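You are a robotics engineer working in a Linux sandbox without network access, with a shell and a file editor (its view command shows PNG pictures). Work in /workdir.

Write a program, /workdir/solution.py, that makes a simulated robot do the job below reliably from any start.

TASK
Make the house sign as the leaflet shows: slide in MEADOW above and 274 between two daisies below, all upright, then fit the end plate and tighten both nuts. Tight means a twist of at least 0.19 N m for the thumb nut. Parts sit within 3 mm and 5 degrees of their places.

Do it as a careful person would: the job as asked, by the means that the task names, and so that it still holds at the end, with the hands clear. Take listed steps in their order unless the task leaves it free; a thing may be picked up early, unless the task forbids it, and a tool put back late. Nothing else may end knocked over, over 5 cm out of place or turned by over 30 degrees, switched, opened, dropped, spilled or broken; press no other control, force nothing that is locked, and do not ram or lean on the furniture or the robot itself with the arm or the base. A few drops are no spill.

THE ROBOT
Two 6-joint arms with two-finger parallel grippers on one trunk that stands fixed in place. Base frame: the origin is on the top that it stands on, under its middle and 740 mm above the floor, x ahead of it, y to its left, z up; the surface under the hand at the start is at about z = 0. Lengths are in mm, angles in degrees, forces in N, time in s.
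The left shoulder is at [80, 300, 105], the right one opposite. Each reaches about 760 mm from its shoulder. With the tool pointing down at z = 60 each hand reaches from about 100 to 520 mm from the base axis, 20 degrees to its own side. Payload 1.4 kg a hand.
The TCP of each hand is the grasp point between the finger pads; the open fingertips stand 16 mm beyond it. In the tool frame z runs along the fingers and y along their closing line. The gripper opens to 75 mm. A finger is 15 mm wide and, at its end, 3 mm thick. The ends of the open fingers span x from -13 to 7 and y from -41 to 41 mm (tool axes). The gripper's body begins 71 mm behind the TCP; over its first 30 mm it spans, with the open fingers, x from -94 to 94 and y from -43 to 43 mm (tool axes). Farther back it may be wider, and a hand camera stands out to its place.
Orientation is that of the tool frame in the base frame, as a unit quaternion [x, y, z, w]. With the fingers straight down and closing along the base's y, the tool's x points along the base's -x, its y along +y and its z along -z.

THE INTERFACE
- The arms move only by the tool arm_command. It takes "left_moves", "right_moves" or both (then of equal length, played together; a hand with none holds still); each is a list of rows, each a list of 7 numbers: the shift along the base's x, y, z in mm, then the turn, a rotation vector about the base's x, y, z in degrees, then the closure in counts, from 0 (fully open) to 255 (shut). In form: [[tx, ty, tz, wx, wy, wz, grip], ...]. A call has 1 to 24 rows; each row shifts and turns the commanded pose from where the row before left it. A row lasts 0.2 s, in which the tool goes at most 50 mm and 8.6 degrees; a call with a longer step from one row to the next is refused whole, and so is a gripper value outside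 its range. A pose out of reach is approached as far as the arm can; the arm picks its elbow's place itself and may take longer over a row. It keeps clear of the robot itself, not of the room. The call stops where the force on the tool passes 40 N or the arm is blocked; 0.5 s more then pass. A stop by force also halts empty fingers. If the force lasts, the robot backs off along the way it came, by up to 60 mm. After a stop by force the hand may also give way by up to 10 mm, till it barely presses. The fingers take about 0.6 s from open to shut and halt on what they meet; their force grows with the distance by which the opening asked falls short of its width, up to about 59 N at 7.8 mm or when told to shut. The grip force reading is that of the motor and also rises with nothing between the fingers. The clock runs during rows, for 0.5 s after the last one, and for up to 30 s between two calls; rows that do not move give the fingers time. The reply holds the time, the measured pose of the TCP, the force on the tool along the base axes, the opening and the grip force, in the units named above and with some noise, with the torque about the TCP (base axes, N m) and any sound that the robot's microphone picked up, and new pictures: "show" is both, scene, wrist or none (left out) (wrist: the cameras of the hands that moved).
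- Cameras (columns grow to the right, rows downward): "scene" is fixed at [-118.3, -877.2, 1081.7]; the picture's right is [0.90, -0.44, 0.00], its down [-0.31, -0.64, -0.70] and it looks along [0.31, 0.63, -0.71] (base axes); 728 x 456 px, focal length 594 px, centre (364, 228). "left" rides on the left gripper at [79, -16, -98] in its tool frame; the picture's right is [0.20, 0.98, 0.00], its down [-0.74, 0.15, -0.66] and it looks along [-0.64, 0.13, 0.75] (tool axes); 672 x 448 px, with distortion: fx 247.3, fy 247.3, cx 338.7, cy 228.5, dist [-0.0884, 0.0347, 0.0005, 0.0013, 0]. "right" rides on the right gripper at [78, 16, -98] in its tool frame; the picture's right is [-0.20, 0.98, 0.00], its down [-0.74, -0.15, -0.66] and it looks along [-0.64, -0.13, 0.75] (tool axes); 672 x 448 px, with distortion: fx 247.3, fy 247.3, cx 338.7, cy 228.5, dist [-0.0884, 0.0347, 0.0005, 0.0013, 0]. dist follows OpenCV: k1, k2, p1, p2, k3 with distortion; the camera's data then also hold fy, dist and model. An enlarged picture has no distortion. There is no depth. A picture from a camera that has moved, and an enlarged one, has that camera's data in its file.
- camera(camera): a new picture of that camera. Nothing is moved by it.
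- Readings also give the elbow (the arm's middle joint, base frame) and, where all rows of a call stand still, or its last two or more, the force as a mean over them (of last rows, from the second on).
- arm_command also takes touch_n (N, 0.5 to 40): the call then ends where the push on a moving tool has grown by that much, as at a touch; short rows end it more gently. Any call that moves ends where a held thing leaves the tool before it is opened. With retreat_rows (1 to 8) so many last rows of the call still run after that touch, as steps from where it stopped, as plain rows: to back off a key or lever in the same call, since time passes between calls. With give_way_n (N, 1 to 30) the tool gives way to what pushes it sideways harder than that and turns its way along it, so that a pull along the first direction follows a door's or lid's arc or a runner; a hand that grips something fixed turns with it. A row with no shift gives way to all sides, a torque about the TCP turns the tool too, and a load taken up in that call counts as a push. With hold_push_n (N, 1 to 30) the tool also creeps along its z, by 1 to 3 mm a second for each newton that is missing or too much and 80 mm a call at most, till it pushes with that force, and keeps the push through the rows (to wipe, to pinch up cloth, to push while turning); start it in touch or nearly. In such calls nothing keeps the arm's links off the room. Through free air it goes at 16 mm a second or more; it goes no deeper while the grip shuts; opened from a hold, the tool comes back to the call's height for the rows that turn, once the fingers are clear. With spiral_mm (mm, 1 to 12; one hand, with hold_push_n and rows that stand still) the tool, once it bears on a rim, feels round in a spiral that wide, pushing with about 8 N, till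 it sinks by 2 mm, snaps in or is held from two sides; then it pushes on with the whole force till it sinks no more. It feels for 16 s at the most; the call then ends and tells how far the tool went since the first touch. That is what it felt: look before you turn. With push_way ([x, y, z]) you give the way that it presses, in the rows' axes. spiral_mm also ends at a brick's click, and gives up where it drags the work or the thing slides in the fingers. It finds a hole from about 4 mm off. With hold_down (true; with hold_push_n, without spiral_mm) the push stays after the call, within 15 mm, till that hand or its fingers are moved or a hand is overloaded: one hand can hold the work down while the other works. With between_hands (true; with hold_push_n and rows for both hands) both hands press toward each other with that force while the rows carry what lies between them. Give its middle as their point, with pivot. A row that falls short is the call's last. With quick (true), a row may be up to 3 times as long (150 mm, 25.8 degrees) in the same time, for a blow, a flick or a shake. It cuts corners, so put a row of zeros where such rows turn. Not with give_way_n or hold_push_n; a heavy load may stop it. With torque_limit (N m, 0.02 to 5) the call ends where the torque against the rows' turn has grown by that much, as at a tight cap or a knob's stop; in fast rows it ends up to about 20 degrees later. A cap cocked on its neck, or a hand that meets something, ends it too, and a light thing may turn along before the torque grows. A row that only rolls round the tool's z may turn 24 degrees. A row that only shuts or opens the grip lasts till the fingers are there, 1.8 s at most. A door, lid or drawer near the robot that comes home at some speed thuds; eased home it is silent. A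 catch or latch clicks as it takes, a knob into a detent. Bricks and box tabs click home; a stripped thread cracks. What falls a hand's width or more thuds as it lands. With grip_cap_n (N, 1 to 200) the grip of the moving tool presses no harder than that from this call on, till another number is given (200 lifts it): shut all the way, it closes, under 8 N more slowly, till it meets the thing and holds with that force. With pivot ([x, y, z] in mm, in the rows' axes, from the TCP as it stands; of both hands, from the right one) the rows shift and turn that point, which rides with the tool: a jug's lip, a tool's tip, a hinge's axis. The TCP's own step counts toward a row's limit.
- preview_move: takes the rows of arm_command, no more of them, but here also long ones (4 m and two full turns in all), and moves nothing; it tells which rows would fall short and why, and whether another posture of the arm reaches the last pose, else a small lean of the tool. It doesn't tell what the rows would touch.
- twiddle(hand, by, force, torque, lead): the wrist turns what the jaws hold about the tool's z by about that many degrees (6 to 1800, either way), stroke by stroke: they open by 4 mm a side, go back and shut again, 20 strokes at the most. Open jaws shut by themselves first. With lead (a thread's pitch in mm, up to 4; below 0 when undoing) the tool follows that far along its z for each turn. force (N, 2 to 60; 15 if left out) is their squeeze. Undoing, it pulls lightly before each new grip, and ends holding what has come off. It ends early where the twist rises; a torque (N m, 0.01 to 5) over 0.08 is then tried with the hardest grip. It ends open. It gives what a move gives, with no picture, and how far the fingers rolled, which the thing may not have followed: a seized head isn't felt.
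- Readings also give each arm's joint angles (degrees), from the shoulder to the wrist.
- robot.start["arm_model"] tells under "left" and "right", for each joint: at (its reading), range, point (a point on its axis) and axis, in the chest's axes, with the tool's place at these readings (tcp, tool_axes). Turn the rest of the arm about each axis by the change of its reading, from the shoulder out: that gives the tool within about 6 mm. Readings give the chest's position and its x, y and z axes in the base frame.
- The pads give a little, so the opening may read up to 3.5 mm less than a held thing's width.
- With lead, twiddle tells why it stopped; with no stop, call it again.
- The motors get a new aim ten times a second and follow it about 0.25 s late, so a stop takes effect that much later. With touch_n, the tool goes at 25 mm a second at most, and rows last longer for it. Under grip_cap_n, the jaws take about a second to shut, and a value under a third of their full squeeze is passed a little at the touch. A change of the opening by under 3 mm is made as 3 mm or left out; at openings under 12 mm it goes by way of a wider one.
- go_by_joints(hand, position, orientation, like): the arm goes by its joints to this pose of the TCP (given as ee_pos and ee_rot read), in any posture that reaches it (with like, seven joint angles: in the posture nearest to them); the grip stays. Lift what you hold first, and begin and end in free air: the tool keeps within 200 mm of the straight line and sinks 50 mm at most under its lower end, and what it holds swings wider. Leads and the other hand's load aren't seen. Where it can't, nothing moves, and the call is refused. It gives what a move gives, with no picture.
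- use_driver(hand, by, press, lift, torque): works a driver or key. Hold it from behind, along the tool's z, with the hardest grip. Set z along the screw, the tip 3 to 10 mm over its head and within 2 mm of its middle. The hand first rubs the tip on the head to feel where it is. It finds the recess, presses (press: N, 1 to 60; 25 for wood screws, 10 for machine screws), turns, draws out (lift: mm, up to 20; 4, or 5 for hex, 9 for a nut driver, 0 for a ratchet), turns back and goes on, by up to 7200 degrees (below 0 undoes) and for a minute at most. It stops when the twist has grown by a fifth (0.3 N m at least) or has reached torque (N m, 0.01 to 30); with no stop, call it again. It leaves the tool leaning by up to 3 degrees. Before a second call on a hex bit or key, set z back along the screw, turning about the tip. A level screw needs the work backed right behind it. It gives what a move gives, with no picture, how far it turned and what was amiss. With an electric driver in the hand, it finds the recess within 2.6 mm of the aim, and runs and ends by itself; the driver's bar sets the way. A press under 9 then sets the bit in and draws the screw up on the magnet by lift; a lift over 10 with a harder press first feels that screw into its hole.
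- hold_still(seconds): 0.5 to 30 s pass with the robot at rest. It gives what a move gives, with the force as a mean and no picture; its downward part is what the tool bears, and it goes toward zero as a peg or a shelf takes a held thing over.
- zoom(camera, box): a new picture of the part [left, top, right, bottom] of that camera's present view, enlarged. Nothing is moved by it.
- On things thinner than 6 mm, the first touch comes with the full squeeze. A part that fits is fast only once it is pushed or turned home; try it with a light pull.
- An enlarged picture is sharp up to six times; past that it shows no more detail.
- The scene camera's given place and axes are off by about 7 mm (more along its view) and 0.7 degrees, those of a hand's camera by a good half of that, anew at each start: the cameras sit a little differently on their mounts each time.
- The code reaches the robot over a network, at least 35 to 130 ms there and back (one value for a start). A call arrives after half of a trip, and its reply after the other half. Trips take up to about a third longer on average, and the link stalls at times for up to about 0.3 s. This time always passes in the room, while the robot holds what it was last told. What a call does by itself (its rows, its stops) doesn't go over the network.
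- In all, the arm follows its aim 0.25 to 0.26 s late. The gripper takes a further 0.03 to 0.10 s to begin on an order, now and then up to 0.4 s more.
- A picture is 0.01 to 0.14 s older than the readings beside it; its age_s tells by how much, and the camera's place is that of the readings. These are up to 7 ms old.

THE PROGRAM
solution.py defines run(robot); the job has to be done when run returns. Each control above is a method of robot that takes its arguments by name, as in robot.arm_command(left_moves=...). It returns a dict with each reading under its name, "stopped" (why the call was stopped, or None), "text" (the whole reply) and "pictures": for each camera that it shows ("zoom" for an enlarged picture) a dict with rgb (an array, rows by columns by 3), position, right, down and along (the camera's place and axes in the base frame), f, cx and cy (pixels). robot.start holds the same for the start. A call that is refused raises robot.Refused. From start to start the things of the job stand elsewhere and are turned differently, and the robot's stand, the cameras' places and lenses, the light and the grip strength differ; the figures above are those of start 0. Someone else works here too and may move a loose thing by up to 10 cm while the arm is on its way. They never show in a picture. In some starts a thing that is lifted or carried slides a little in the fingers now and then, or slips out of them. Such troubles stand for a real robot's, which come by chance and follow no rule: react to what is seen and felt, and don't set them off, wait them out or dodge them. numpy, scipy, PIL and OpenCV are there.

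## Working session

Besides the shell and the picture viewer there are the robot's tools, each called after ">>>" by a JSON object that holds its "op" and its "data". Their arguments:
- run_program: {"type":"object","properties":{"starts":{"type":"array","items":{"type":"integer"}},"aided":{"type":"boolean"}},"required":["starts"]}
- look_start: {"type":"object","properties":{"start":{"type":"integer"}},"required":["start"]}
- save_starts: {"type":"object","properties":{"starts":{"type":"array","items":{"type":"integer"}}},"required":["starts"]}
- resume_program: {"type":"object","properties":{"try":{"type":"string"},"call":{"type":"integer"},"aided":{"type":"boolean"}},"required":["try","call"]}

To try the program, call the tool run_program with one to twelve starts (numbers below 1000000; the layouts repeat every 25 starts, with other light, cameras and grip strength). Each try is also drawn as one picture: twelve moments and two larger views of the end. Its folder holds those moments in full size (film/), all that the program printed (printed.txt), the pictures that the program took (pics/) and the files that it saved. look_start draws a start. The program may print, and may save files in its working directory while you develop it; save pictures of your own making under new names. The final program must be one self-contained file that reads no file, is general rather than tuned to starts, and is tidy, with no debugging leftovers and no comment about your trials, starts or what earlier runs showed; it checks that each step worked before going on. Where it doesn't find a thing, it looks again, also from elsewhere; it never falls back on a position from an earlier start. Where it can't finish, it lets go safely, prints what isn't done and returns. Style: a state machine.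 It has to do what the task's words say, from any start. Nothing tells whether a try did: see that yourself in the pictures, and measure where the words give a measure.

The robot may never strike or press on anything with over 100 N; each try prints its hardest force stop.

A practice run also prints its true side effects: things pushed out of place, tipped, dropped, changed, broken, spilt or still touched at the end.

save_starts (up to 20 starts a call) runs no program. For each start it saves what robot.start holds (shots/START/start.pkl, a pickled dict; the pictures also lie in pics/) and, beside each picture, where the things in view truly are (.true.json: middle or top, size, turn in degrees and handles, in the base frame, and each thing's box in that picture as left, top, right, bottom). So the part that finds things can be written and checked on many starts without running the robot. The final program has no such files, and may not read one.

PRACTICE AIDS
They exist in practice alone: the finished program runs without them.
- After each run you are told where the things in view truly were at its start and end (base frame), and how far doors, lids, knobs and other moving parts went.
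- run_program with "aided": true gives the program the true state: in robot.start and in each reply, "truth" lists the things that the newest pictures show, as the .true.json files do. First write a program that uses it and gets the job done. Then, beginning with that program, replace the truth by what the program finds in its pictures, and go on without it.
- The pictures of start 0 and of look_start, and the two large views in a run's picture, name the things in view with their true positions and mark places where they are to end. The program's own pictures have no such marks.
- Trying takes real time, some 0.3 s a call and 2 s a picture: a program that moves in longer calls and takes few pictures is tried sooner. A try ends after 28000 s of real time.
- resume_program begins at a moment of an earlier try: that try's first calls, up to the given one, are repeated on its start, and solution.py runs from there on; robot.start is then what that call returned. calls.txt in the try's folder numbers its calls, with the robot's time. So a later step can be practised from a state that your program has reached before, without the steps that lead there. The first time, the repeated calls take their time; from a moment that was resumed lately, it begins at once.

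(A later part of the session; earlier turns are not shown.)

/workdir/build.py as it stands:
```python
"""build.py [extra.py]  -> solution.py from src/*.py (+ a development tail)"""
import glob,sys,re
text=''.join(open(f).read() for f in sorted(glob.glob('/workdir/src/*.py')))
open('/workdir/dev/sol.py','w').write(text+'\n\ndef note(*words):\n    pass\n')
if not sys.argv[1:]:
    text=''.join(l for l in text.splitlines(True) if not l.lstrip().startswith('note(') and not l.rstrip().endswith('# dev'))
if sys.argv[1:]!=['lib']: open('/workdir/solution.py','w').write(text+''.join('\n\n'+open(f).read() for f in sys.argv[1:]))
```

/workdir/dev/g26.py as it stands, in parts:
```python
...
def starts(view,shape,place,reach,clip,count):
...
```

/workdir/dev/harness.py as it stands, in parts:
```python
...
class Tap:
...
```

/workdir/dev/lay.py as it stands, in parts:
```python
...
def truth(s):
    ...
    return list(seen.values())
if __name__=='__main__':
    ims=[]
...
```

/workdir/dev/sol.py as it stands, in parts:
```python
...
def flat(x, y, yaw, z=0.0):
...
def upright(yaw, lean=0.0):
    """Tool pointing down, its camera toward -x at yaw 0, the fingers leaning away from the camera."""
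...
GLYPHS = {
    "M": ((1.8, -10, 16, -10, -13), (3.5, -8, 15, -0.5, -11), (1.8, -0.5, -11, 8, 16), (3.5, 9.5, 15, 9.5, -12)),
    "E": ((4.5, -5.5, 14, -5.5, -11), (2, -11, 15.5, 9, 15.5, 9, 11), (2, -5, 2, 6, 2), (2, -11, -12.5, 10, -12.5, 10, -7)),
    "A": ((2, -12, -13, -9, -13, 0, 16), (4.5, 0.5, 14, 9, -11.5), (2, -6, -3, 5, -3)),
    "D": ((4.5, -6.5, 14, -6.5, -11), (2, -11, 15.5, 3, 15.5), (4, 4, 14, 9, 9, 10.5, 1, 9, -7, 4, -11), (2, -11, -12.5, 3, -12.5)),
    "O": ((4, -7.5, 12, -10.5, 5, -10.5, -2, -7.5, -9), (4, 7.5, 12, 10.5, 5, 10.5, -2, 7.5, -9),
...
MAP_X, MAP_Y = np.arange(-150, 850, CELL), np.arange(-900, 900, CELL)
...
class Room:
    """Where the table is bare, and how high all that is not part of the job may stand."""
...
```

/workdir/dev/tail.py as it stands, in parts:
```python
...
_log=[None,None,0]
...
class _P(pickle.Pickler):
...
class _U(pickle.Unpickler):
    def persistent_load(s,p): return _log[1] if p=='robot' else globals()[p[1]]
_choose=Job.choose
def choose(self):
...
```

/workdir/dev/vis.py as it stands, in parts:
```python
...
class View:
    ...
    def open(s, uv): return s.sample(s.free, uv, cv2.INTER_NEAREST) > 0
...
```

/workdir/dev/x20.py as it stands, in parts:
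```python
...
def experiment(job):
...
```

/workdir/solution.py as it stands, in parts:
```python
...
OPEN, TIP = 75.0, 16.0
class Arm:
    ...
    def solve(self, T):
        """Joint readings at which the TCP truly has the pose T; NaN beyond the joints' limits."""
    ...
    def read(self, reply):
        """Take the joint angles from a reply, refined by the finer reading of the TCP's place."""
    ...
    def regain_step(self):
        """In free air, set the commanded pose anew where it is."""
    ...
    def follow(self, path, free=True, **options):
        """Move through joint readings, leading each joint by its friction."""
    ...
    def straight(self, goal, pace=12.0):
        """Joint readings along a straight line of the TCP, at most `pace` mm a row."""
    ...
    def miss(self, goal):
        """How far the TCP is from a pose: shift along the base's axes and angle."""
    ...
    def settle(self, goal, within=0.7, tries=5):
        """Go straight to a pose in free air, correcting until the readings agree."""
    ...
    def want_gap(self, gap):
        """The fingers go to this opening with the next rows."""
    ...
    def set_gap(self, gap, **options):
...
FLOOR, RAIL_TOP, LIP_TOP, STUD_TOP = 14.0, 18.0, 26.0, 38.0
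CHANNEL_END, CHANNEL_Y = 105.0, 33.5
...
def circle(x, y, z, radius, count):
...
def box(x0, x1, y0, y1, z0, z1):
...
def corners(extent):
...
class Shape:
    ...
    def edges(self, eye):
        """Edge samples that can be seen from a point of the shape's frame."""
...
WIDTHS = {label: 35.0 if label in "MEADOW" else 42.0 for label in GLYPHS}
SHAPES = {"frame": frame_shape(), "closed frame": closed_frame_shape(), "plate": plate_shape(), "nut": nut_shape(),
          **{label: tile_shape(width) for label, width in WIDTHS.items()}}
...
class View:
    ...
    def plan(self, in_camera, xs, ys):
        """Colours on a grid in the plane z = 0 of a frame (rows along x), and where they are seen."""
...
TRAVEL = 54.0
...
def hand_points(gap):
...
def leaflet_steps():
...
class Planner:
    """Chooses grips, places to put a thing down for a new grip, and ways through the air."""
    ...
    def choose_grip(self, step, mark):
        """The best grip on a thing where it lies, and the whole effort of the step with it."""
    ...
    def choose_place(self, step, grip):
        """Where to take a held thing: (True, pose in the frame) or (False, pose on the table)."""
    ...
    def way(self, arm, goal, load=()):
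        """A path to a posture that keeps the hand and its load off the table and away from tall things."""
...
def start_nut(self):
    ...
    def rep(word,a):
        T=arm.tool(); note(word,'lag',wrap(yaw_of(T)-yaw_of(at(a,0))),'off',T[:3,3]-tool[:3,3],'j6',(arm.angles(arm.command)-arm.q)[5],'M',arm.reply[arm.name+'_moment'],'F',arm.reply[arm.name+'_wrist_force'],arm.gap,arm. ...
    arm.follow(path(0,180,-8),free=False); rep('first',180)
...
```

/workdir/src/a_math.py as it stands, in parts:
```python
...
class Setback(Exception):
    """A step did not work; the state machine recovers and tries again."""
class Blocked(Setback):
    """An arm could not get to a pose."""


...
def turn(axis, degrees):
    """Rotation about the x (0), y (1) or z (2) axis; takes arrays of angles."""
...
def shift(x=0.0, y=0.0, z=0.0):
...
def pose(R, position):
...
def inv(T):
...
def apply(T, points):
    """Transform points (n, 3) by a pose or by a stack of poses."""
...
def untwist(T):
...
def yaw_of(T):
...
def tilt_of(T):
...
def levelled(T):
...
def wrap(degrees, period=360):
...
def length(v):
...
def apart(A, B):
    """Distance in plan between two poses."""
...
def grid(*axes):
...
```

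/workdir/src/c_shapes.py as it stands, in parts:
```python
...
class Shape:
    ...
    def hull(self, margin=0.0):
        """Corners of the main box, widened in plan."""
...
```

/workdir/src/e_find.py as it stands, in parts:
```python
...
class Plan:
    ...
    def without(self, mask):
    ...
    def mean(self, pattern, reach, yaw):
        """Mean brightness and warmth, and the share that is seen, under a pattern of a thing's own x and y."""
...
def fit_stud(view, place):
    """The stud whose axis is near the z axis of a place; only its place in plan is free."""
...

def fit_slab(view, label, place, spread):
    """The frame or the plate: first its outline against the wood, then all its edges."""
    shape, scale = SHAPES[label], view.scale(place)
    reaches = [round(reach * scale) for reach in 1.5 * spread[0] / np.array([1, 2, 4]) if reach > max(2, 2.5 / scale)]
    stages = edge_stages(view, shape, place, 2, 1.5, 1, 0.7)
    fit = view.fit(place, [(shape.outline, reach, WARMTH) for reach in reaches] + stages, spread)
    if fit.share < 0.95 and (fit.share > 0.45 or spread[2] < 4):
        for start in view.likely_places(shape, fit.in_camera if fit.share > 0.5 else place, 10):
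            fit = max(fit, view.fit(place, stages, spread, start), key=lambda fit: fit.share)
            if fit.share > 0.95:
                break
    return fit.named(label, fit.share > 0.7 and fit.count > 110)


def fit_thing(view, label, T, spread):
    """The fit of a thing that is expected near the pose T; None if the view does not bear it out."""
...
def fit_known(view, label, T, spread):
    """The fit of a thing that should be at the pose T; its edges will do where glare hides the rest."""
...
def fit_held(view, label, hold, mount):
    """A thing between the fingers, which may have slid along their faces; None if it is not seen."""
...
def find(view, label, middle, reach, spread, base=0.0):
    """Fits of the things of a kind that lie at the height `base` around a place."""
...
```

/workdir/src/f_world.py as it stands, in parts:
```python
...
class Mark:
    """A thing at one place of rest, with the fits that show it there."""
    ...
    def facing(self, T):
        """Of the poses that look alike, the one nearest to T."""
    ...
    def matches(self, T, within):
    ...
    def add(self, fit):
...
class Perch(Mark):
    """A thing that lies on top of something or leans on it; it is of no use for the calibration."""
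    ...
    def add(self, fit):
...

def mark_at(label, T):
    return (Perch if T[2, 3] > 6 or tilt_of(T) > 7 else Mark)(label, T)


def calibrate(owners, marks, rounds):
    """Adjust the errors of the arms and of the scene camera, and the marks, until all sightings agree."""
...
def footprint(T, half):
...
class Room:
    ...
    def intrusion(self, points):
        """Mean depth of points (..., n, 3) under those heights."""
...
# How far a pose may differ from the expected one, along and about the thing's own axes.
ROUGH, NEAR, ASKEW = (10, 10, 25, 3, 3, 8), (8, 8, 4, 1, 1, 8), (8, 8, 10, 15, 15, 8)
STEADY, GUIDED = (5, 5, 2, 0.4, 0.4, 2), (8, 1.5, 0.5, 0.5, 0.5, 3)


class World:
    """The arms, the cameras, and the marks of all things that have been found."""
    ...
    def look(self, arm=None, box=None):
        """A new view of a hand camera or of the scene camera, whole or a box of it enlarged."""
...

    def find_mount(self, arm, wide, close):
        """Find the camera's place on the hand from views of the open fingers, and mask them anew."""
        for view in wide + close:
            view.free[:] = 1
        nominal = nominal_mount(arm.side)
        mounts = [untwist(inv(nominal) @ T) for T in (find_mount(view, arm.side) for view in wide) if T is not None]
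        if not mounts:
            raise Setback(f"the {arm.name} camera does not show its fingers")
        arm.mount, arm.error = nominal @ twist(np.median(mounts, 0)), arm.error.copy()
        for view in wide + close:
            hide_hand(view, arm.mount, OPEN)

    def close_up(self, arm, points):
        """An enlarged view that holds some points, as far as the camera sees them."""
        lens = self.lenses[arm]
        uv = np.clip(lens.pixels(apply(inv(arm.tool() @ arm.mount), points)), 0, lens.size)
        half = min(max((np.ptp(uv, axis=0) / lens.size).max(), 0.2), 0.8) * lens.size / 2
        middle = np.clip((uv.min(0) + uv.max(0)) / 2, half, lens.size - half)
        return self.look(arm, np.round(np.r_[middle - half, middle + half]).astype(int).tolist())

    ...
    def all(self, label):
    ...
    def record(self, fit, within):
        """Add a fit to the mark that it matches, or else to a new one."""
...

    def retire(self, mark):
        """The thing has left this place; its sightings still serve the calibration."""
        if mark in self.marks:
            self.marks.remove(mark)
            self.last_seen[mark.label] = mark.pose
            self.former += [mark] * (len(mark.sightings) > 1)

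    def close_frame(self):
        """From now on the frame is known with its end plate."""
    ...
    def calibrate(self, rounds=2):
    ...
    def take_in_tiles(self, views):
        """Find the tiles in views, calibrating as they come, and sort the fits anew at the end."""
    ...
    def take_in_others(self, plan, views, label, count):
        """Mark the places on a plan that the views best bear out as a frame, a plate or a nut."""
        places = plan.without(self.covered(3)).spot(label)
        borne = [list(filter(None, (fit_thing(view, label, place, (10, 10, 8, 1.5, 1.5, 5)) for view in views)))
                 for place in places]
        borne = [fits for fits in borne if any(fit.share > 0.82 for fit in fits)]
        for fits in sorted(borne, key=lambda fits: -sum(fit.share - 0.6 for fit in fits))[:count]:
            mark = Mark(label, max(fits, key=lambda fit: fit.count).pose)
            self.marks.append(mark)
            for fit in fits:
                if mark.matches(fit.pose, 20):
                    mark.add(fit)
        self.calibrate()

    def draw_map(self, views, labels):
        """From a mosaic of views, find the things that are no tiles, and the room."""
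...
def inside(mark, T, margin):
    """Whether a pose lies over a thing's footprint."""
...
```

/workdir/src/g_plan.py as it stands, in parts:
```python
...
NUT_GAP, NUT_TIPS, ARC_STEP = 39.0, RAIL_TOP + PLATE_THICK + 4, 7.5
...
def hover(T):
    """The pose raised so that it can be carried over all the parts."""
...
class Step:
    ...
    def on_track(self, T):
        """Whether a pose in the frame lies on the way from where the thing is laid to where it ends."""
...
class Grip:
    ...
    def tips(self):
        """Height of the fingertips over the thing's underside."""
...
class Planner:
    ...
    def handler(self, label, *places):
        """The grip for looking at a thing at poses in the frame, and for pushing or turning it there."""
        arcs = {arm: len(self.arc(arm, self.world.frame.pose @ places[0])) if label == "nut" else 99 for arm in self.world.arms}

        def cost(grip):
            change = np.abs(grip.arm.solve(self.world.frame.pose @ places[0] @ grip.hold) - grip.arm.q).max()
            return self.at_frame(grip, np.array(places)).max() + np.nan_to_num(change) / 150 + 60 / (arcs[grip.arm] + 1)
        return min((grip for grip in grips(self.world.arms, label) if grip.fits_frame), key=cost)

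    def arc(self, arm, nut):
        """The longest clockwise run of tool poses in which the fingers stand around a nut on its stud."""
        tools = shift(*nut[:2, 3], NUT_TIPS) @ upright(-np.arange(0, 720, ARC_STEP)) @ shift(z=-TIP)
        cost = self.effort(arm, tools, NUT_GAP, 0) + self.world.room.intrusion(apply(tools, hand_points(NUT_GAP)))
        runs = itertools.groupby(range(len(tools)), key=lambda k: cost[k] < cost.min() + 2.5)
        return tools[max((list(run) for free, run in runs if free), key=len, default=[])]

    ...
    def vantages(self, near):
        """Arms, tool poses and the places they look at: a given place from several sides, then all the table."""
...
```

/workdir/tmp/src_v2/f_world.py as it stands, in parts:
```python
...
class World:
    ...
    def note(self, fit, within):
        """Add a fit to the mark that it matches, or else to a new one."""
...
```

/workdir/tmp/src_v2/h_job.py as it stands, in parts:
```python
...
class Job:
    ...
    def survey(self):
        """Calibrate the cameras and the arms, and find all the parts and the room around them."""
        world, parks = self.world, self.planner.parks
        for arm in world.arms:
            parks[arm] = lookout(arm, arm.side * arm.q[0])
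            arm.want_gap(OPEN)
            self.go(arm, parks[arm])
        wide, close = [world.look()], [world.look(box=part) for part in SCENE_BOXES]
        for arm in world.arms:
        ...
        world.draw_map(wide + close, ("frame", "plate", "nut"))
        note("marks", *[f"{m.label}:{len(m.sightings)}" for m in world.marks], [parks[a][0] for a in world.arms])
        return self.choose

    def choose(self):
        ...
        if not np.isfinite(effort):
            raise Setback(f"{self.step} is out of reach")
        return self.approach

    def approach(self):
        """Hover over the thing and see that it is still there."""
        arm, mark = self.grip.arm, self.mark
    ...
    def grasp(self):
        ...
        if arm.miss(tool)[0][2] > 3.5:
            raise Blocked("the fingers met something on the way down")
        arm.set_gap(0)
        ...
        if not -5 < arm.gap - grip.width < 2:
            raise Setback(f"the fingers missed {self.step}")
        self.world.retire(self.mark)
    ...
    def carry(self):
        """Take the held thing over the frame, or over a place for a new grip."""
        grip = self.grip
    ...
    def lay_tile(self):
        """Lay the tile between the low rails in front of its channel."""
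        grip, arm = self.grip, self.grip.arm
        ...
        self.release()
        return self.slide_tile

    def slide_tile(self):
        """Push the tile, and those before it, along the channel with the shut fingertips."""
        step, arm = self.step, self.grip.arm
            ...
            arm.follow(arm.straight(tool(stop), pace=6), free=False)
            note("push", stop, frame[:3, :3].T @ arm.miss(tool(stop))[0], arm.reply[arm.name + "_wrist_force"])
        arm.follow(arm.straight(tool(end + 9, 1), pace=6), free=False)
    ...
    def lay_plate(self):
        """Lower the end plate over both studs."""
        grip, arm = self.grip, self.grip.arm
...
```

```bash
cd /workdir; python - <<'EOF'
def sub(path, old, new, count=1):
    s=open(path).read()
    assert s.count(old)>=1, (path, old[:60])
    assert count!=1 or s.count(old)==1, (path, old[:60], s.count(old))
    open(path,'w').write(s.replace(old,new))
sub('src/e_find.py','''def fit_slab(view, label, place, spread):
    """The frame or the plate: first its outline against the wood, then all its edges."""
''','''def fit_slab(view, label, place, spread, thorough=False):
    """The frame or the plate: first its outline against the wood, then all its edges, if need be from other starts."""
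''')
sub('src/e_find.py','(fit.share > 0.45 or spread[2] < 4)','(fit.share > 0.45 or thorough)')
sub('src/a_math.py','"""An arm could not get to a pose."""','"""A pose is of no use: the arm can\'t get there, or its camera can\'t see from there."""')
sub('src/f_world.py','''ROUGH, NEAR, ASKEW = (10, 10, 25, 3, 3, 8), (8, 8, 4, 1, 1, 8), (8, 8, 10, 15, 15, 8)
STEADY, GUIDED = (5, 5, 2, 0.4, 0.4, 2), (8, 1.5, 0.5, 0.5, 0.5, 3)
''','''ROUGH, LEVEL, NEAR, ASKEW = (10, 10, 25, 3, 3, 8), (10, 10, 8, 1.5, 1.5, 5), (8, 8, 4, 1, 1, 8), (8, 8, 10, 15, 15, 8)
STEADY, IN_CHANNEL, ON_STUD = (5, 5, 2, 0.4, 0.4, 2), (8, 1.5, 0.5, 0.5, 0.5, 3), (1, 1, 5, 1, 1, 1)
''')
sub('src/f_world.py','''        borne = [list(filter(None, (fit_thing(view, label, place, (10, 10, 8, 1.5, 1.5, 5)) for view in views)))
                 for place in places]
''','''        borne = [list(filter(None, (fit_thing(view, label, place, LEVEL) for view in views))) for place in places]
''')
sub('src/f_world.py','''def mark_at(label, T):
    return (Perch if T[2, 3] > 6 or tilt_of(T) > 7 else Mark)(label, T)


''','')
sub('src/f_world.py','''    def retire(self, mark):
''','''    def record_close(self, fit):
        """Record a fit that was made from near enough to tell whether the thing lies flat on the table."""
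        if fit.pose[2, 3] > 6 or tilt_of(fit.pose) > 7:
            self.marks.append(Perch(fit.label, fit.pose))
        else:
            self.record(fit, 20)

    def retire(self, mark):
''')
sub('src/f_world.py','''    def find_mount(self, arm, wide, close):
''','''    def look_around(self, arm, label, place):
        """Fits of the things of a kind around a place, on the table or on top of others."""
        is_frame = label == self.frame_label
        for x, y, reach in [(0, 0, 140 + length(SHAPES[label].half)), *grid((-60, 60), (-60, 60), [90])]:
            middle = place + (x, y)
            view = self.close_up(arm, apply(shift(*middle), corners(box(-reach, reach, -reach, reach, 0, 20))))
            for base in (0,) if is_frame else (0, 18):
                fits = find(view, label, middle, reach, LEVEL if is_frame else ASKEW, base)
                note("around", view, fits, *[f"{fit.label} {fit.pose[:3, 3]}" for fit in fits])
                yield from (fit for fit in fits if fit.label == label and fit.share > (0.82 if is_frame else 0))

    def find_mount(self, arm, wide, close):
''')
sub('src/f_world.py','''        half = min(max((np.ptp(uv, axis=0) / lens.size).max(), 0.2), 0.8) * lens.size / 2
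''','''        half = np.clip((np.ptp(uv, axis=0) / lens.size).max(), 0.2, 0.9) * lens.size / 2
''')
EOF
cat > src/h_work.py <<'EOF'


# ---------------------------------------------------------------- moves and measurements that the states share

LOOKOUT = np.array([0, 5, 78, 86, 0, 0.0])
HAND_BOXES = ([0, 0, 360, 240], [312, 0, 672, 240])
LOOSE, HELD, LAID = range(3)


def lookout(arm, azimuth, roll=0):
    """A high posture; its azimuth and roll count away from the other arm."""
    return LOOKOUT + arm.side * np.array([azimuth, 0, 0, 0, 0, roll])


class Worker:
    """The robot at one step of the job, whose thing lies LOOSE, is HELD, or has been LAID in the frame.

    `seen` is the frame's pose as the working arm last saw it, and `rest` the laid thing's pose in the frame."""

    def __init__(self, robot):
        self.robot, self.world = robot, World(robot)
        self.planner = Planner(self.world)
        self.steps, self.done, self.stage = leaflet_steps(), [], LOOSE
        self.grip = self.aim = self.seen = self.rest = None
        self.misses = 0

    @property
    def step(self):
        return self.steps[0]

    @property
    def arm(self):
        return self.grip.arm

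    def load(self, arm):
        """Corners of what an arm holds, in its tool frame."""
        holds = self.stage == HELD and arm is self.arm
        return apply(inv(self.grip.hold), SHAPES[self.grip.label].hull()) if holds else np.zeros((0, 3))

    def lose(self, T):
        """The step's thing has to be sought, first around a pose."""
        self.stage, self.world.last_seen[self.step.label] = LOOSE, T

    # -- moving

    def go(self, arm, posture):
        arm.regain_step()
        if not len(self.load(arm)) and arm.closure:
            arm.want_gap(OPEN)
        elif np.abs(posture - arm.q).max() < 1.5:
            return
        arm.follow(self.planner.way(arm, posture, self.load(arm)))

    def travel(self, arm, tool):
        """Park the other arm and take this one to a pose in free air; an empty hand opens on its way."""
        self.aim = None
        for other in self.world.arms:
            if other is not arm:
                self.go(other, self.planner.parks[other])
        self.aim, posture = (arm, tool), arm.solve(tool)
        if np.isnan(posture).any():
            raise Blocked(f"a pose is beyond the {arm.name} arm's reach")
        self.go(arm, posture)

    def rise(self, arm):
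        """Straight up, until the fingertips and their load are clear of all the parts."""
        tool = arm.tool()
        lift = TRAVEL - apply(tool, np.vstack([hand_points(arm.gap), self.load(arm)]))[:, 2].min()
        path = arm.solve(shift(z=np.linspace(0, lift, 6)[1:]) @ tool)
        if lift > 3 and not np.isnan(path).all():
            arm.follow(path[~np.isnan(path[:, 0])], free=False)

    def lower(self, tool, pace):
        """Straight down to a pose, unless something is in the way; the height that is left."""
        arm = self.arm
        for height in np.arange(0, max(arm.miss(tool)[0][2] - 4, 1), 18)[::-1]:
            arm.follow(arm.straight(shift(z=height) @ tool, pace), free=False)
            if arm.miss(tool)[0][2] > height + 5:
                break
        note("lowered", *arm.miss(tool), arm.reply[arm.name + "_wrist_force"])
        return arm.miss(tool)[0][2]

    def release(self, stage, by=9):
        self.arm.set_gap(self.grip.width + by)
        self.stage = stage
        self.rise(self.arm)

    def thread_on(self, place):
        """Lower the held thing from a pose on the studs' tips until it has slid onto them, feeling round if it catches."""
        arm, tool = self.arm, place @ self.grip.hold
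        arm.settle(shift(z=3) @ tool, within=0.6)
        note("over", *arm.miss(shift(z=3) @ tool))
        for radius in (0, 2, 3.5):
            if radius:
                angles = np.radians(np.linspace(0, 720, 23))
                reach, sway = radius * np.sin(angles / 4) ** 0.3, 8 if self.grip.label == "nut" else 1.2
                path = arm.solve(place @ shift(reach * np.cos(angles), reach * np.sin(angles), -4)
                                 @ turn(2, sway * np.sin(1.5 * angles)) @ self.grip.hold)
                arm.follow(np.vstack([arm.q, path[~np.isnan(path[:, 0])]]), free=False)
            if self.lower(shift(z=-8) @ tool, pace=2) < 5:
                return
        raise Setback(f"{self.step} does not go onto the studs")

    # -- looking

    def scan(self, arm, postures):
        """Whole and enlarged views from postures."""
        wide, close = [], []
        for posture in postures:
            self.go(arm, posture)
            wide.append(self.world.look(arm))
            close += [self.world.look(arm, part) for part in HAND_BOXES]
        self.go(arm, self.planner.parks[arm])
        return wide, close

    def close_up(self, T, margin):
        """An enlarged view of the step's thing at a pose."""
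        return self.world.close_up(self.arm, apply(T, SHAPES[self.step.label].hull(margin)))

    def measure_hold(self):
        """Find how the thing now sits in the fingers; the view of it and of what lies below, or None."""
        grip, arm = self.grip, self.arm
        view = self.close_up(arm.tool() @ inv(grip.hold), 30 if grip.label == "nut" else 15)
        fit = fit_held(view, grip.label, grip.hold, arm.mount)
        note("hold", view, [fit], fit and untwist(grip.hold @ arm.mount @ fit.in_camera))
        if fit:
            grip.hold = inv(arm.mount @ fit.in_camera)
            grip.fits_frame &= grip.tips() > -0.5 and abs(tilt_of(grip.hold) - 180 + abs(grip.lean)) < 12
            return view

    def measure_frame(self, T):
        """Look at the frame's open end, leaving out the step's thing at the pose T and the nuts that are on."""
        world, frame = self.world, self.world.frame
        view = world.close_up(self.arm, apply(frame.pose, corners(box(40, 170, -90, 90, 0, 45))))
        others = [frame.pose @ step.final for step in self.done if step.label == "nut"]
        view = view.without([apply(place, SHAPES[self.step.label].hull(3)) for place in [T, *others]])
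        fit = fit_slab(view, frame.label, inv(view.camera) @ frame.pose, STEADY, thorough=True)
        note("frame", view, [fit], fit and untwist(inv(frame.pose @ shift(131)) @ fit.pose @ shift(131)))
        if not fit or not frame.matches(fit.pose, 8):
            world.retire(frame)
        if not fit:
            raise Blocked("the frame is not seen where it was")
        self.seen = fit.pose
        world.record(fit, 8)
        world.calibrate(1)

    def line_up(self):
        """Measure the held thing and the frame below it from one pose; the view of the thing."""
        view = self.measure_hold()
        if not view or not self.grip.fits_frame:
            self.grip.fits_frame = False
            raise (Setback if view else Blocked)(f"{self.step} does not sit well in the hand")
        self.measure_frame(self.arm.tool() @ inv(self.grip.hold))
        return view

    def inspect(self, spread, *work):
        """Measure how the thing lies in the frame, with a hand that can also get to the poses `work`."""
        label = self.step.label
        self.grip = self.planner.handler(label, levelled(self.rest), *work)
        self.travel(self.arm, hover(self.world.frame.pose @ levelled(self.rest)) @ self.grip.hold)
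        self.measure_frame(self.world.frame.pose @ self.rest)
        view = self.close_up(self.seen @ self.rest, 18)
        if spread is IN_CHANNEL:
            view = view.without(apply(self.seen, corners(box(-106, 106, a - 1, b + 1, LIP_TOP - 3.5, LIP_TOP))) for a, b in LIPS)
        fit = fit_known(view, label, self.seen @ self.rest, spread)
        note("inspect", view, [fit], fit and untwist(inv(self.seen) @ fit.pose), self.arm.name, self.grip.lean)
        if not fit:
            self.misses += 1
            if self.misses % 2 == 0:
                self.lose(self.seen @ self.rest)
            raise Blocked(f"{self.step} is not seen in the frame")
        self.rest, self.misses = inv(self.seen) @ fit.pose, 0
EOF
rm src/h_job.py; cat > src/i_job.py <<'EOF'


# ---------------------------------------------------------------- the job

INWARD_VIEWS = ((-12, 0), (-25, -90), (-50, 0), (-70, 90))
OUTWARD_VIEWS = ((25, 90), (55, 0), (70, -90))
SCENE_BOXES = ([0, 0, 400, 250], [328, 0, 728, 250], [0, 206, 400, 456], [328, 206, 728, 456])
PUSH_TO, FINGER_BACK = 87.0, 4.0
TIGHT = 0.25
PATIENCE = 12


class Job(Worker):
    """The state machine. Each state is a method that returns the next state; a Setback leads to `recover`."""

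    def __init__(self, robot):
        super().__init__(robot)
        self.visits, self.trouble = collections.Counter(), None
        self.mark = self.target = None
        self.empty_places, self.turned, self.tight = [], 0, False

    def run(self, state):
        while state:
            self.visits[state.__name__] += 1
            if self.visits[state.__name__] > PATIENCE and state != self.choose:
                state = self.give_up
            try:
                note("--", state.__name__, self.steps and self.step.label)
                state = state()
            except (Setback, self.robot.Refused) as trouble:
                note("SETBACK", trouble)
                self.trouble, state = trouble, self.recover

    # -- finding

    def survey(self):
        """Calibrate the cameras and the arms, and find all the parts and the room around them."""
        world, parks = self.world, self.planner.parks

        def clear_air(arm, posture):
            return world.room.intrusion(apply(arm.tool(posture), hand_points(OPEN))) < 12
        for arm in world.arms:
            self.go(arm, parks.setdefault(arm, lookout(arm, arm.side * arm.q[0])))
        wide, close = [world.look()], [world.look(box=part) for part in SCENE_BOXES]
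        for arm in world.arms:
            whole, parts = self.scan(arm, [lookout(arm, *view) for view in INWARD_VIEWS])
            world.find_mount(arm, whole, parts)
            wide, close = wide + whole, close + parts
        world.take_in_tiles(close)
        world.draw_map(wide + close, ("frame",))
        for arm in world.arms:
            postures = [lookout(arm, *view) for view in OUTWARD_VIEWS]
            azimuths = [azimuth for azimuth in range(-10, 51, 10) if clear_air(arm, lookout(arm, azimuth))]
            parks[arm] = lookout(arm, max(azimuths)) if azimuths else parks[arm]
            whole, parts = self.scan(arm, list(itertools.takewhile(lambda q: clear_air(arm, q), postures)))
            world.take_in_tiles(parts)
            wide, close = wide + whole, close + parts
        world.draw_map(wide + close, ("frame", "plate", "nut"))
        note("marks", *[f"{m.label}:{len(m.sightings)}" for m in world.marks], [float(parks[a][0]) for a in world.arms])
        return self.choose

    def choose(self):
        """Decide how the present step goes on."""
        if not self.steps:
            return self.finish
        if not self.world.all(self.world.frame_label):
            return self.search
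        if self.stage == HELD:
            return self.carry
        if self.stage == LAID:
            return {"plate": self.check_plate, "nut": self.check_nut}.get(self.step.label, self.check_tile)
        plans = [(*self.planner.choose_grip(self.step, mark), mark) for mark in self.world.all(self.step.label)]
        if not plans:
            return self.search
        self.grip, effort, self.mark = min(plans, key=lambda plan: plan[1])
        note("grip", self.grip.arm.name, self.grip.width, self.grip.lean, effort, self.mark.pose[:3, 3])
        if not np.isfinite(effort):
            self.world.retire(self.mark)
            raise Setback(f"{self.step} is out of reach")
        return self.approach

    def search(self):
        """Look for the frame or the step's thing: first where it was last, then all over the table."""
        world = self.world
        label = self.step.label if world.all(world.frame_label) else world.frame_label
        near = world.last_seen.get(label, np.mean([mark.pose for mark in world.marks] or [shift(300)], 0))
        for arm, tool, place in self.planner.vantages(near[:2, 3]):
            self.travel(arm, tool)
            if any(self.take_in(fit) for fit in world.look_around(arm, label, place)):
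                return self.choose
        self.trouble = f"the {label} is not found" if label == world.frame_label else f"{self.step} is not found"
        return self.give_up

    def take_in(self, fit):
        """Note where a thing has been found; False if it is a part of the sign, or has twice been a mistake."""
        if fit.label != self.world.frame_label:
            local = inv(self.world.frame.pose) @ fit.pose
            if self.step.on_track(local):
                self.stage, self.rest = LAID, local
                return True
            fixed = inside(self.world.frame, fit.pose, 0) and local[0, 3] < -CHANNEL_END
            if (fixed or any(step.label == fit.label and step.on_track(local) for step in self.done)
                    or sum(apart(fit.pose, T) < 12 for T in self.empty_places) > 1):
                return False
        self.world.record_close(fit)
        return True

    # -- fetching

    def approach(self):
        """Hover over the thing and see that it is still there."""
        mark, spread = self.mark, ASKEW if isinstance(self.mark, Perch) else NEAR
        self.travel(self.arm, hover(mark.pose) @ self.grip.hold)
        view = self.close_up(mark.pose, 25)
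        fits = [fit_known(view, mark.label, mark.pose, spread)]
        if not fits[0] or fits[0].share < 0.9:
            fits += find(view, mark.label, mark.pose[:2, 3], SHAPES[mark.label].half.max() + 20, spread, mark.pose[2, 3])
        note("measure", view, fits)
        fit = min((fit for fit in fits if fit and fit.label == mark.label),
                  key=lambda fit: apart(fit.pose, mark.pose) - 20 * fit.share, default=None)
        if not fit or not mark.matches(fit.pose, 20):
            self.world.retire(mark)
            if fit and self.take_in(fit):
                return self.choose
            self.empty_places.append(mark.pose)
            raise Blocked(f"{self.step} is not seen where it was")
        self.target = fit.pose if spread is ASKEW else levelled(fit.pose)
        self.target = self.target @ turn(2, yaw_of(mark.pose) - yaw_of(mark.facing(fit.pose)))
        note("at", untwist(inv(mark.pose) @ self.target))
        mark.add(fit)
        self.world.calibrate(1)
        return self.grasp

    def grasp(self):
        grip, arm = self.grip, self.arm
        tool = self.target @ grip.hold
        arm.want_gap(grip.gap)
        arm.settle(shift(z=16) @ tool, within=1.6)
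        if self.lower(tool, pace=6) > 4:
            raise Blocked("the fingers met something on the way down")
        arm.set_gap(0)
        note("gap", arm.gap, grip.width)
        if not grip.holds():
            raise Setback(f"the fingers missed {self.step}")
        self.world.retire(self.mark)
        self.stage = HELD
        self.rise(arm)
        return self.carry

    def carry(self):
        """Take the held thing over the frame, or over a place for a new grip."""
        in_frame, self.target = self.planner.choose_place(self.step, self.grip)
        note("to", in_frame, self.target[:3, 3], yaw_of(self.target))
        self.travel(self.arm, hover(self.world.frame.pose @ self.target if in_frame else self.target) @ self.grip.hold)
        if not self.grip.holds():
            raise Setback(f"{self.step} has slipped")
        if not in_frame:
            return self.put_down
        return {"plate": self.lay_plate, "nut": self.set_nut}.get(self.step.label, self.lay_tile)

    def put_down(self):
        """Put the thing on the table, to take it up with a better grip."""
        grip, measured = self.grip, self.measure_hold()
        if self.lower(shift(z=max(-1, -grip.tips())) @ self.target @ grip.hold, pace=6) > 5.5 and measured:
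            self.world.room.bare &= ~footprint(self.target, 40)
            raise Setback("the place on the table is taken")
        self.world.marks.append(Mark(grip.label, self.arm.tool() @ inv(grip.hold)))
        self.release(LOOSE)
        return self.choose

    def take_again(self):
        """The thing lies badly in the frame and has to be taken up once more."""
        self.world.marks.append(Perch(self.step.label, self.seen @ self.rest))
        self.stage = LOOSE
        return self.choose

    # -- tiles

    def lay_tile(self):
        """Lay the tile between the low rails in front of its channel."""
        self.line_up()
        tool = self.seen @ self.target @ self.grip.hold
        self.arm.settle(shift(z=7) @ tool)
        if self.lower(shift(z=-1.5) @ tool, pace=3) > 7.5:
            raise Setback("something lies in front of the channel")
        self.rest = self.target
        self.release(LAID)
        return self.check_tile

    def check_tile(self):
        """See whether the tile is far enough in its channel, or else lies so that it can be slid in."""
        step, half = self.step, WIDTHS[self.step.label] / 2
        ends = shift((PUSH_TO + FINGER_BACK, self.rest[0, 3] + half + 11), step.laid[1, 3], FLOOR)
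        self.inspect(IN_CHANNEL if self.rest[0, 3] - half < CHANNEL_END - 8 else ASKEW, *ends)
        x, y = self.rest[:2, 3]
        if x + half < CHANNEL_END + (0.6 if step.last else -6):
            return self.advance
        askew = tilt_of(self.rest) > 2.8 or abs(y - step.laid[1, 3]) > 3.5 or abs(yaw_of(self.rest)) > 6
        if x - half > CHANNEL_END - 2 and (askew or self.visits["check_tile"] % 3 == 0):
            return self.take_again
        return self.slide_tile

    def slide_tile(self):
        """Push the tile, and those before it, along the channel with the shut fingertips."""
        arm, y, half = self.arm, self.step.laid[1, 3], WIDTHS[self.step.label] / 2

        def behind(rear, lift=0):
            return self.seen @ shift(rear + FINGER_BACK, y, FLOOR + 1 + lift) @ self.grip.hold
        rear = self.rest[0, 3] + half
        arm.want_gap(0)
        arm.follow(arm.straight(behind(rear + 7, 30)))
        arm.settle(behind(rear + 7, 10), within=1.5)
        if self.lower(behind(rear + 7), pace=5) > 4:
            raise Blocked("the fingers do not get behind the tile")
        end = PUSH_TO - min(3 * (self.visits["slide_tile"] - 1), 6)
        for stop in np.linspace(rear, end, int((rear - end) / 16) + 2)[1:]:
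            arm.follow(arm.straight(behind(stop), pace=6), free=False)
            reached = stop + arm.miss(behind(stop))[0] @ self.seen[:3, 0]
            note("push", stop, self.seen[:3, :3].T @ arm.miss(behind(stop))[0], arm.reply[arm.name + "_wrist_force"])
            self.rest = shift(min(rear, reached + 4) - half, y, FLOOR)
            if reached - stop > 12:
                break
        arm.follow(arm.straight(behind(reached + 8, 1), pace=6), free=False)
        self.rise(arm)
        return self.check_tile

    # -- the end plate

    def lay_plate(self):
        """Lower the end plate over both studs."""
        self.line_up()
        place = self.seen @ self.target
        self.thread_on(shift(z=STUD_TOP - RAIL_TOP) @ place)
        self.lower(shift(z=-2) @ place @ self.grip.hold, pace=3)
        self.rest = self.target
        self.release(LAID, by=14)
        return self.check_plate

    def check_plate(self):
        """See whether the plate lies flat on the rails."""
        self.inspect(ASKEW)
        offset = self.rest[:3, 3] - self.step.laid[:3, 3]
        if tilt_of(self.rest) > 2.5 or length(offset[:2]) > 2.8 or offset[2] > 3:
            return self.take_again
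        self.world.close_frame()
        return self.advance

    # -- nuts

    def set_nut(self):
        """Slide the nut onto the tip of its stud."""
        view = self.line_up()
        view = view.without([apply(self.arm.tool() @ inv(self.grip.hold), circle(0, 0, z, 13.5, 12)[:, :3]) for z in (4, 13)])
        foot = self.seen @ shift(z=-STUD_TOP) @ self.target
        stud = fit_stud(view, inv(view.camera) @ foot)
        note("stud", view, [stud], stud and (inv(self.seen) @ stud.pose)[:3, 3])
        self.thread_on((stud.pose if stud else foot) @ shift(z=STUD_TOP))
        self.rest, self.turned, self.tight = shift(z=-6) @ self.target, 0, False
        self.release(LAID, by=12)
        return self.check_nut

    def check_nut(self):
        """See that the nut sits on its stud, and once it feels tight, that it is down on the plate."""
        self.inspect(ON_STUD)
        offset = self.rest[:3, 3] - self.step.final[:3, 3]
        if length(offset[:2]) > 7:
            return self.take_again
        return self.advance if self.tight and (offset[2] < 3 or self.turned > 2000) else self.turn_nut

    def turn_nut(self):
        """Turn the nut down stroke by stroke, until the twist stops the hand."""
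        arm = self.arm
        arc = self.planner.arc(arm, self.seen @ shift(*self.rest[:2, 3], 0))
        note("arc", len(arc) * ARC_STEP, arm.name)
        if len(arc) < 5:
            raise Blocked("there is no room to turn the nut")
        pressed, back = arm.solve(shift(z=-min(1 + self.visits["turn_nut"], 5)) @ arc), arm.solve(arc)
        at = np.abs(wrap(yaw_of(arc) - yaw_of(arm.tool()))).argmin()
        arm.want_gap(NUT_GAP)
        arm.settle(shift(z=20) @ arc[at], within=1.5)
        if self.lower(arc[at], pace=6) > 4:
            raise Blocked("the fingers do not get around the nut")
        for _ in range(int(3200 / ARC_STEP / (len(arc) - 1))):
            arm.follow(back[:at + 1:2][::-1], free=False, quick=True)
            arm.set_gap(0)
            if not self.grip.holds():
                raise Setback("the fingers missed the nut")
            note("shut", arm.gap, arm.miss(arc[0])[0], arm.reply[arm.name + "_moment"], arm.reply[arm.name + "_grasp_force"])
            try:
                arm.follow(pressed[::-2][::-1][1:], free=False, quick=True, torque_limit=TIGHT)
            except Blocked as stop:
                note("stop", stop, arm.reply[arm.name + "_moment"], arm.reply[arm.name + "_wrist_force"], arm.gap)
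                self.tight = True
            at = np.abs(back - arm.q).max(1).argmin()
            self.turned += at * ARC_STEP
            note("stroke", self.turned, arm.miss(arc[at])[0], arm.reply[arm.name + "_moment"], arm.reply[arm.name + "_wrist_force"], arm.gap)
            if self.tight:
                experiment_tighten(self, arc, at)
                break
            arm.set_gap(NUT_GAP)
        arm.set_gap(NUT_GAP)
        self.rest = self.step.final
        self.rise(arm)
        return self.check_nut

    # -- going on, and ending

    def advance(self):
        """The step is done."""
        self.done.append(self.steps.pop(0))
        self.stage, self.empty_places, self.tight = LOOSE, [], False
        self.visits.clear()
        return self.choose

    def recover(self):
        """See whether the hand still has its thing, shun a pose that did not work, and back off upward."""
        if self.stage == HELD:
            self.arm.set_gap(0)
            if not self.grip.holds():
                self.lose(self.arm.tool())
                self.aim = None
        if isinstance(self.trouble, Blocked) and self.aim:
            self.planner.shunned.append(self.aim)
        self.aim = None
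        for arm in self.world.arms:
            if not len(self.load(arm)) and 5 < arm.gap < OPEN - 2:
                arm.set_gap(min(arm.gap + 10, OPEN))
            self.rise(arm)
        return self.choose if self.world.room else self.survey

    def give_up(self):
        """Put down what is held, and tell what is not done."""
        attempt = contextlib.suppress(Setback, self.robot.Refused)
        if self.stage == HELD:
            self.grip.fits_frame = False
            with attempt:
                self.rise(self.arm)
                self.carry()
            with attempt:
                tool = self.arm.tool()
                self.lower(shift(z=-apply(tool, self.load(self.arm))[:, 2].min()) @ tool, pace=6)
            with attempt:
                self.release(LOOSE)
        print(f"Stopped, since {self.trouble or 'a step keeps failing'}. Not in place:", ", ".join(map(str, self.steps)))
        return self.finish

    def finish(self):
        """Take both hands clear."""
        for arm, park in self.planner.parks.items():
            with contextlib.suppress(Setback, self.robot.Refused):
                if arm.gap > 5:
                    arm.set_gap(min(arm.gap + 10, OPEN))
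                self.rise(arm)
                self.go(arm, park)
        if not self.steps:
            print("The sign is assembled and both nuts are tight.")


def run(robot):
    job = Job(robot)
    job.run(job.survey)
EOF
cat > dev/x30.py <<'EOF'
def experiment_tighten(self, arc, at):
    arm=self.arm; M=lambda: arm.reply[arm.name+'_moment']
    axis=arc[0]@shift(z=TIP); axis=shift(*axis[:3,3])
    k=len(arc)//2
    def to(a,**o): arm.follow(arm.solve(np.array([axis@turn(2,-a)@inv(axis)@arc[k]]*4)),free=False,**o)
    for gap in (NUT_GAP,0):
        arm.set_gap(NUT_GAP)
        at=np.abs(arm.solve(arc)-arm.q).max(1).argmin()
        arm.follow(arm.solve(arc[np.linspace(at,k-1,abs(at-k+1)+2).round().astype(int)]),free=False)
        to(0); arm.set_gap(gap)
        for a in (2,4,6,9,12,16,20,25,30,36):
            to(a); T=arm.tool()
            note('t',gap,a,'lag',wrap(yaw_of(T)-yaw_of(arc[k])+a),M(),arm.reply[arm.name+'_wrist_force'],arm.gap,arm.reply[arm.name+'_grasp_force'],arm.reply['text'][-120:].replace('\n','|') if 'sound' in arm.reply['text'] else '')
    for lim in (.15,.2,.25,.3,.35):
        arm.set_gap(NUT_GAP); to(20); to(0); arm.set_gap(0)
        try:
            arm.follow(arm.solve(axis@turn(2,-np.arange(2,42,2.))@inv(axis)@arc[k]),free=False,torque_limit=lim); note('lim',lim,'no stop',M())
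        except Blocked as e: note('lim',lim,e,wrap(yaw_of(arm.tool())-yaw_of(arc[k])),M(),arm.gap)
EOF
python - <<'EOF'
s=open('/workdir/dev/tail.py').read()
a=s.index('_choose=Job.choose')
s=s[:a]+'''_advance=Job.advance
def _save(self):
    for a in self.world.arms: a.reply={k:v for k,v in a.reply.items() if k!='pictures'}
    with open(f'state_{_log[1].count}.pkl','wb') as f: _P(f).dump(self)
def advance(self):
    r=_advance(self)
    if len(self.steps)<=3 or DEV.get('all'): _save(self)
    return r
Job.advance=advance
_survey=Job.survey
def survey(self):
    r=_survey(self); _save(self); return r
Job.survey=survey
DEV=json.load(open('/workdir/dev/cfg.json'))
def run(robot):
    np.set_printoptions(precision=1,suppress=True,linewidth=160); cv2.setNumThreads(1)
    _log[0]=open('log.txt','w'); _log[1]=robot=robot if type(robot).__name__=='Replay' else Tap(robot)
    if DEV.get('state'):
        job=_U(open('/workdir/runs/'+DEV['state'],'rb')).load(); robot.count=int(DEV['state'].split('_')[-1][:-4])
        experiment(job) if "experiment" in globals() else job.run(job.choose)
    else:
        job=Job(robot); job.run(job.survey)
'''
open('/workdir/dev/tail.py','w').write(s)
EOF
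python build.py dev/tail.py dev/x30.py && python -m pyflakes solution.py 2>&1 | head; python -c "import solution"; wc -l solution.py
```

```text
python3.13: No module named pyflakes
2071 solution.py
```

```bash
cd /workdir; python - <<'EOF'
def sub(path, old, new, count=1):
    s=open(path).read()
    assert s.count(old)>=1, (path, old[:60])
    assert count!=1 or s.count(old)==1, (path, old[:60], s.count(old))
    open(path,'w').write(s.replace(old,new))
sub('src/g_plan.py','''        arcs = {arm: len(self.arc(arm, self.world.frame.pose @ places[0])) if label == "nut" else 99 for arm in self.world.arms}
''','''        foot = self.world.frame.pose @ shift(*places[0][:2, 3])
        arcs = {arm: len(self.arc(arm, foot)) if label == "nut" else 99 for arm in self.world.arms}
''')
sub('src/g_plan.py','''    def arc(self, arm, nut):
        """The longest clockwise run of tool poses in which the fingers stand around a nut on its stud."""
        tools = shift(*nut[:2, 3], NUT_TIPS) @ upright(-np.arange(0, 720, ARC_STEP)) @ shift(z=-TIP)
''','''    def arc(self, arm, foot):
        """The longest clockwise run of tool poses in which the fingers stand around the nut on a stud."""
        tools = shift(*foot[:3, 3]) @ upright(-np.arange(0, 720, ARC_STEP)) @ shift(z=-TIP - NUT_TIPS)
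''')
sub('src/i_job.py','''        if fit.label != self.world.frame_label:
            local = inv(self.world.frame.pose) @ fit.pose
            if self.step.on_track(local):
                self.stage, self.rest = LAID, local
                return True
            fixed = inside(self.world.frame, fit.pose, 0) and local[0, 3] < -CHANNEL_END
            if (fixed or any(step.label == fit.label and step.on_track(local) for step in self.done)
                    or sum(apart(fit.pose, T) < 12 for T in self.empty_places) > 1):
                return False
        self.world.record_close(fit)
        return True
''','''        if fit.label == self.world.frame_label:
            self.world.record(fit, 20)
            return True
        local = inv(self.world.frame.pose) @ fit.pose
        if self.step.on_track(local):
            self.stage, self.rest = LAID, local
            return True
        fixed = inside(self.world.frame, fit.pose, 0) and local[0, 3] < -CHANNEL_END
        if (fixed or any(step.label == fit.label and step.on_track(local) for step in self.done)
                or sum(apart(fit.pose, T) < 12 for T in self.empty_places) > 1):
            return False
        self.world.record_close(fit)
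        return True
''')
sub('src/i_job.py','self.seen @ shift(*self.rest[:2, 3], 0)','self.seen @ shift(*self.rest[:2, 3])')
EOF
python build.py dev/tail.py dev/x30.py
cat > dev/off.py <<'EOF'
"""offline planning check of all layouts with a bare room"""
import sys,pickle,time; sys.path.insert(0,'/workdir/dev')
from sol import *
from lay import truth
np.set_printoptions(precision=0,suppress=True,linewidth=170)
class R:
    Refused=Exception
    def __init__(s,n): s.start=pickle.load(open(f'/workdir/shots/{n}/start.pkl','rb'))
if __name__=='__main__':
  print(sorted({t['name'] for t in truth(3)}))
  for n in map(int,sys.argv[1:]):
    job=Job(R(n)); w=job.world; p=job.planner
    for t in truth(n):
        nm=t['name']; lab='frame' if 'frame' in nm else 'plate' if 'plate' in nm else 'nut' if 'nut' in nm else next((l for l in GLYPHS if 'tile' in nm and l in nm.replace('_',' ').replace("'",' ').split()),None)
        if lab: w.marks.append(Mark(lab,flat(*t['centre'][:2],t['yaw'])))
    w.room=Room(np.ones((len(MAP_X),len(MAP_Y)),bool),w)
    for a in w.arms: p.parks[a]=lookout(a,40)
    out=[]
    for st in job.steps[:-1]:
        es=[p.choose_grip(st,m)[1] for m in w.all(st.label)]
        out.append(st.label[0]+':'+'/'.join(f'{e:.0f}' for e in es))
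    for st in job.steps[-2:]:
        out.append('arc '+'/'.join(str(int(len(p.arc(a,w.frame.pose@shift(*st.laid[:2,3])))*ARC_STEP)) for a in w.arms))
    print(n,*out,flush=True)
EOF
python dev/off.py $(seq 0 24)
```

```text
['daisy tile', 'end plate', 'letter a tile', 'letter d tile', 'letter e tile', 'letter m tile', 'letter o tile', 'letter w tile', 'number four tile', 'number seven tile', 'number two tile', 'slate sign frame', 'sun picture tile', 'thumb nut']
0 M: E: A: D: O: W: d:0/3 2: 7: 4: d:0/3 p:0 n:1/0 arc 90/90 arc 105/105
1 M: E: A: D: O: W: d:4/1 2: 7: 4: d:4/1 p:0 n:1/1 arc 240/0 arc 255/52
2 M: E: A: D: O: W: d:0/1 2: 7: 4: d:0/1 p:0 n:4/4 arc 67/240 arc 240/247
3 M: E: A: D: O: W: d:0/4 2: 7: 4: d:0/4 p:0 n:0/4 arc 255/0 arc 240/0
4 M: E: A: D: O: W: d:inf/5 2: 7: 4: d:inf/5 p:0 n:1/1 arc 247/0 arc 247/0
5 M: E: A: D: O: W: d:1/0 2: 7: 4: d:1/0 p:0 n:1/5 arc 247/52 arc 247/240
6 M: E: A: D: O: W: d:3/0 2: 7: 4: d:3/0 p:1 n:1/0 arc 67/67 arc 90/90
7 M: E: A: D: O: W: d:1/5 2: 7: 4: d:1/5 p:3 n:1/1 arc 67/60 arc 262/22
8 M: E: A: D: O: W: d:0 2: 7: 4: d:0 p:0 n:1/2 arc 240/15 arc 247/240
9 M: E: A: D: O: W: d:8/0 2: 7: 4: d:8/0 p:0 n:1/2 arc 240/15 arc 247/240
10 M: E: A: D: O: W: d:0/0 2: 7: 4: d:0/0 p:0 n:2/0 arc 255/0 arc 247/0
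11 M: E: A: D: O: W: d:7/0 2: 7: 4: d:7/0 p:0 n:2/1 arc 247/0 arc 247/0
12 M: E: A: D: O: W: d:inf/2 2: 7: 4: d:inf/2 p:4 n:4/3 arc 247/0 arc 240/0
13 M: E: A: D: O: W: d:2/0 2: 7: 4: d:2/0 p:0 n:1/3 arc 240/7 arc 247/240
14 M: E: A: D: O: W: d:2/0 2: 7: 4: d:2/0 p:0 n:2/5 arc 240/7 arc 247/247
15 M: E: A: D: O: W: d:2/0 2: 7: 4: d:2/0 p:1 n:5/1 arc 0/247 arc 97/247
16 M: E: A: D: O: W: d:0/0 2: 7: 4: d:0/0 p:0 n:1/5 arc 90/67 arc 247/240
17 M: E: A: D: O: W: d:1/0 2: 7: 4: d:1/0 p:1 n:8/0 arc 0/240 arc 37/247
18 M: E: A: D: O: W: d:0/0 2: 7: 4: d:0/0 p:0 n:6/0 arc 37/240 arc 247/247
19 M: E: A: D: O: W: d:1/3 2: 7: 4: d:1/3 p:0 n:1/1 arc 247/0 arc 255/0
20 M: E: A: D: O: W: d:0 2: 7: 4: d:0 p:0 n:1/1 arc 240/0 arc 247/0
21 M: E: A: D: O: W: d:2/0 2: 7: 4: d:2/0 p:0 n:1/0 arc 90/240 arc 240/240
22 M: E: A: D: O: W: d:0/3 2: 7: 4: d:0/3 p:0 n:1/2 arc 240/7 arc 247/247
23 M: E: A: D: O: W: d:2/3 2: 7: 4: d:2/3 p:0 n:5/0 arc 0/247 arc 30/255
24 M: E: A: D: O: W: d:4/3 2: 7: 4: d:4/3 p:2 n:2/1 arc 30/22 arc 262/52
```

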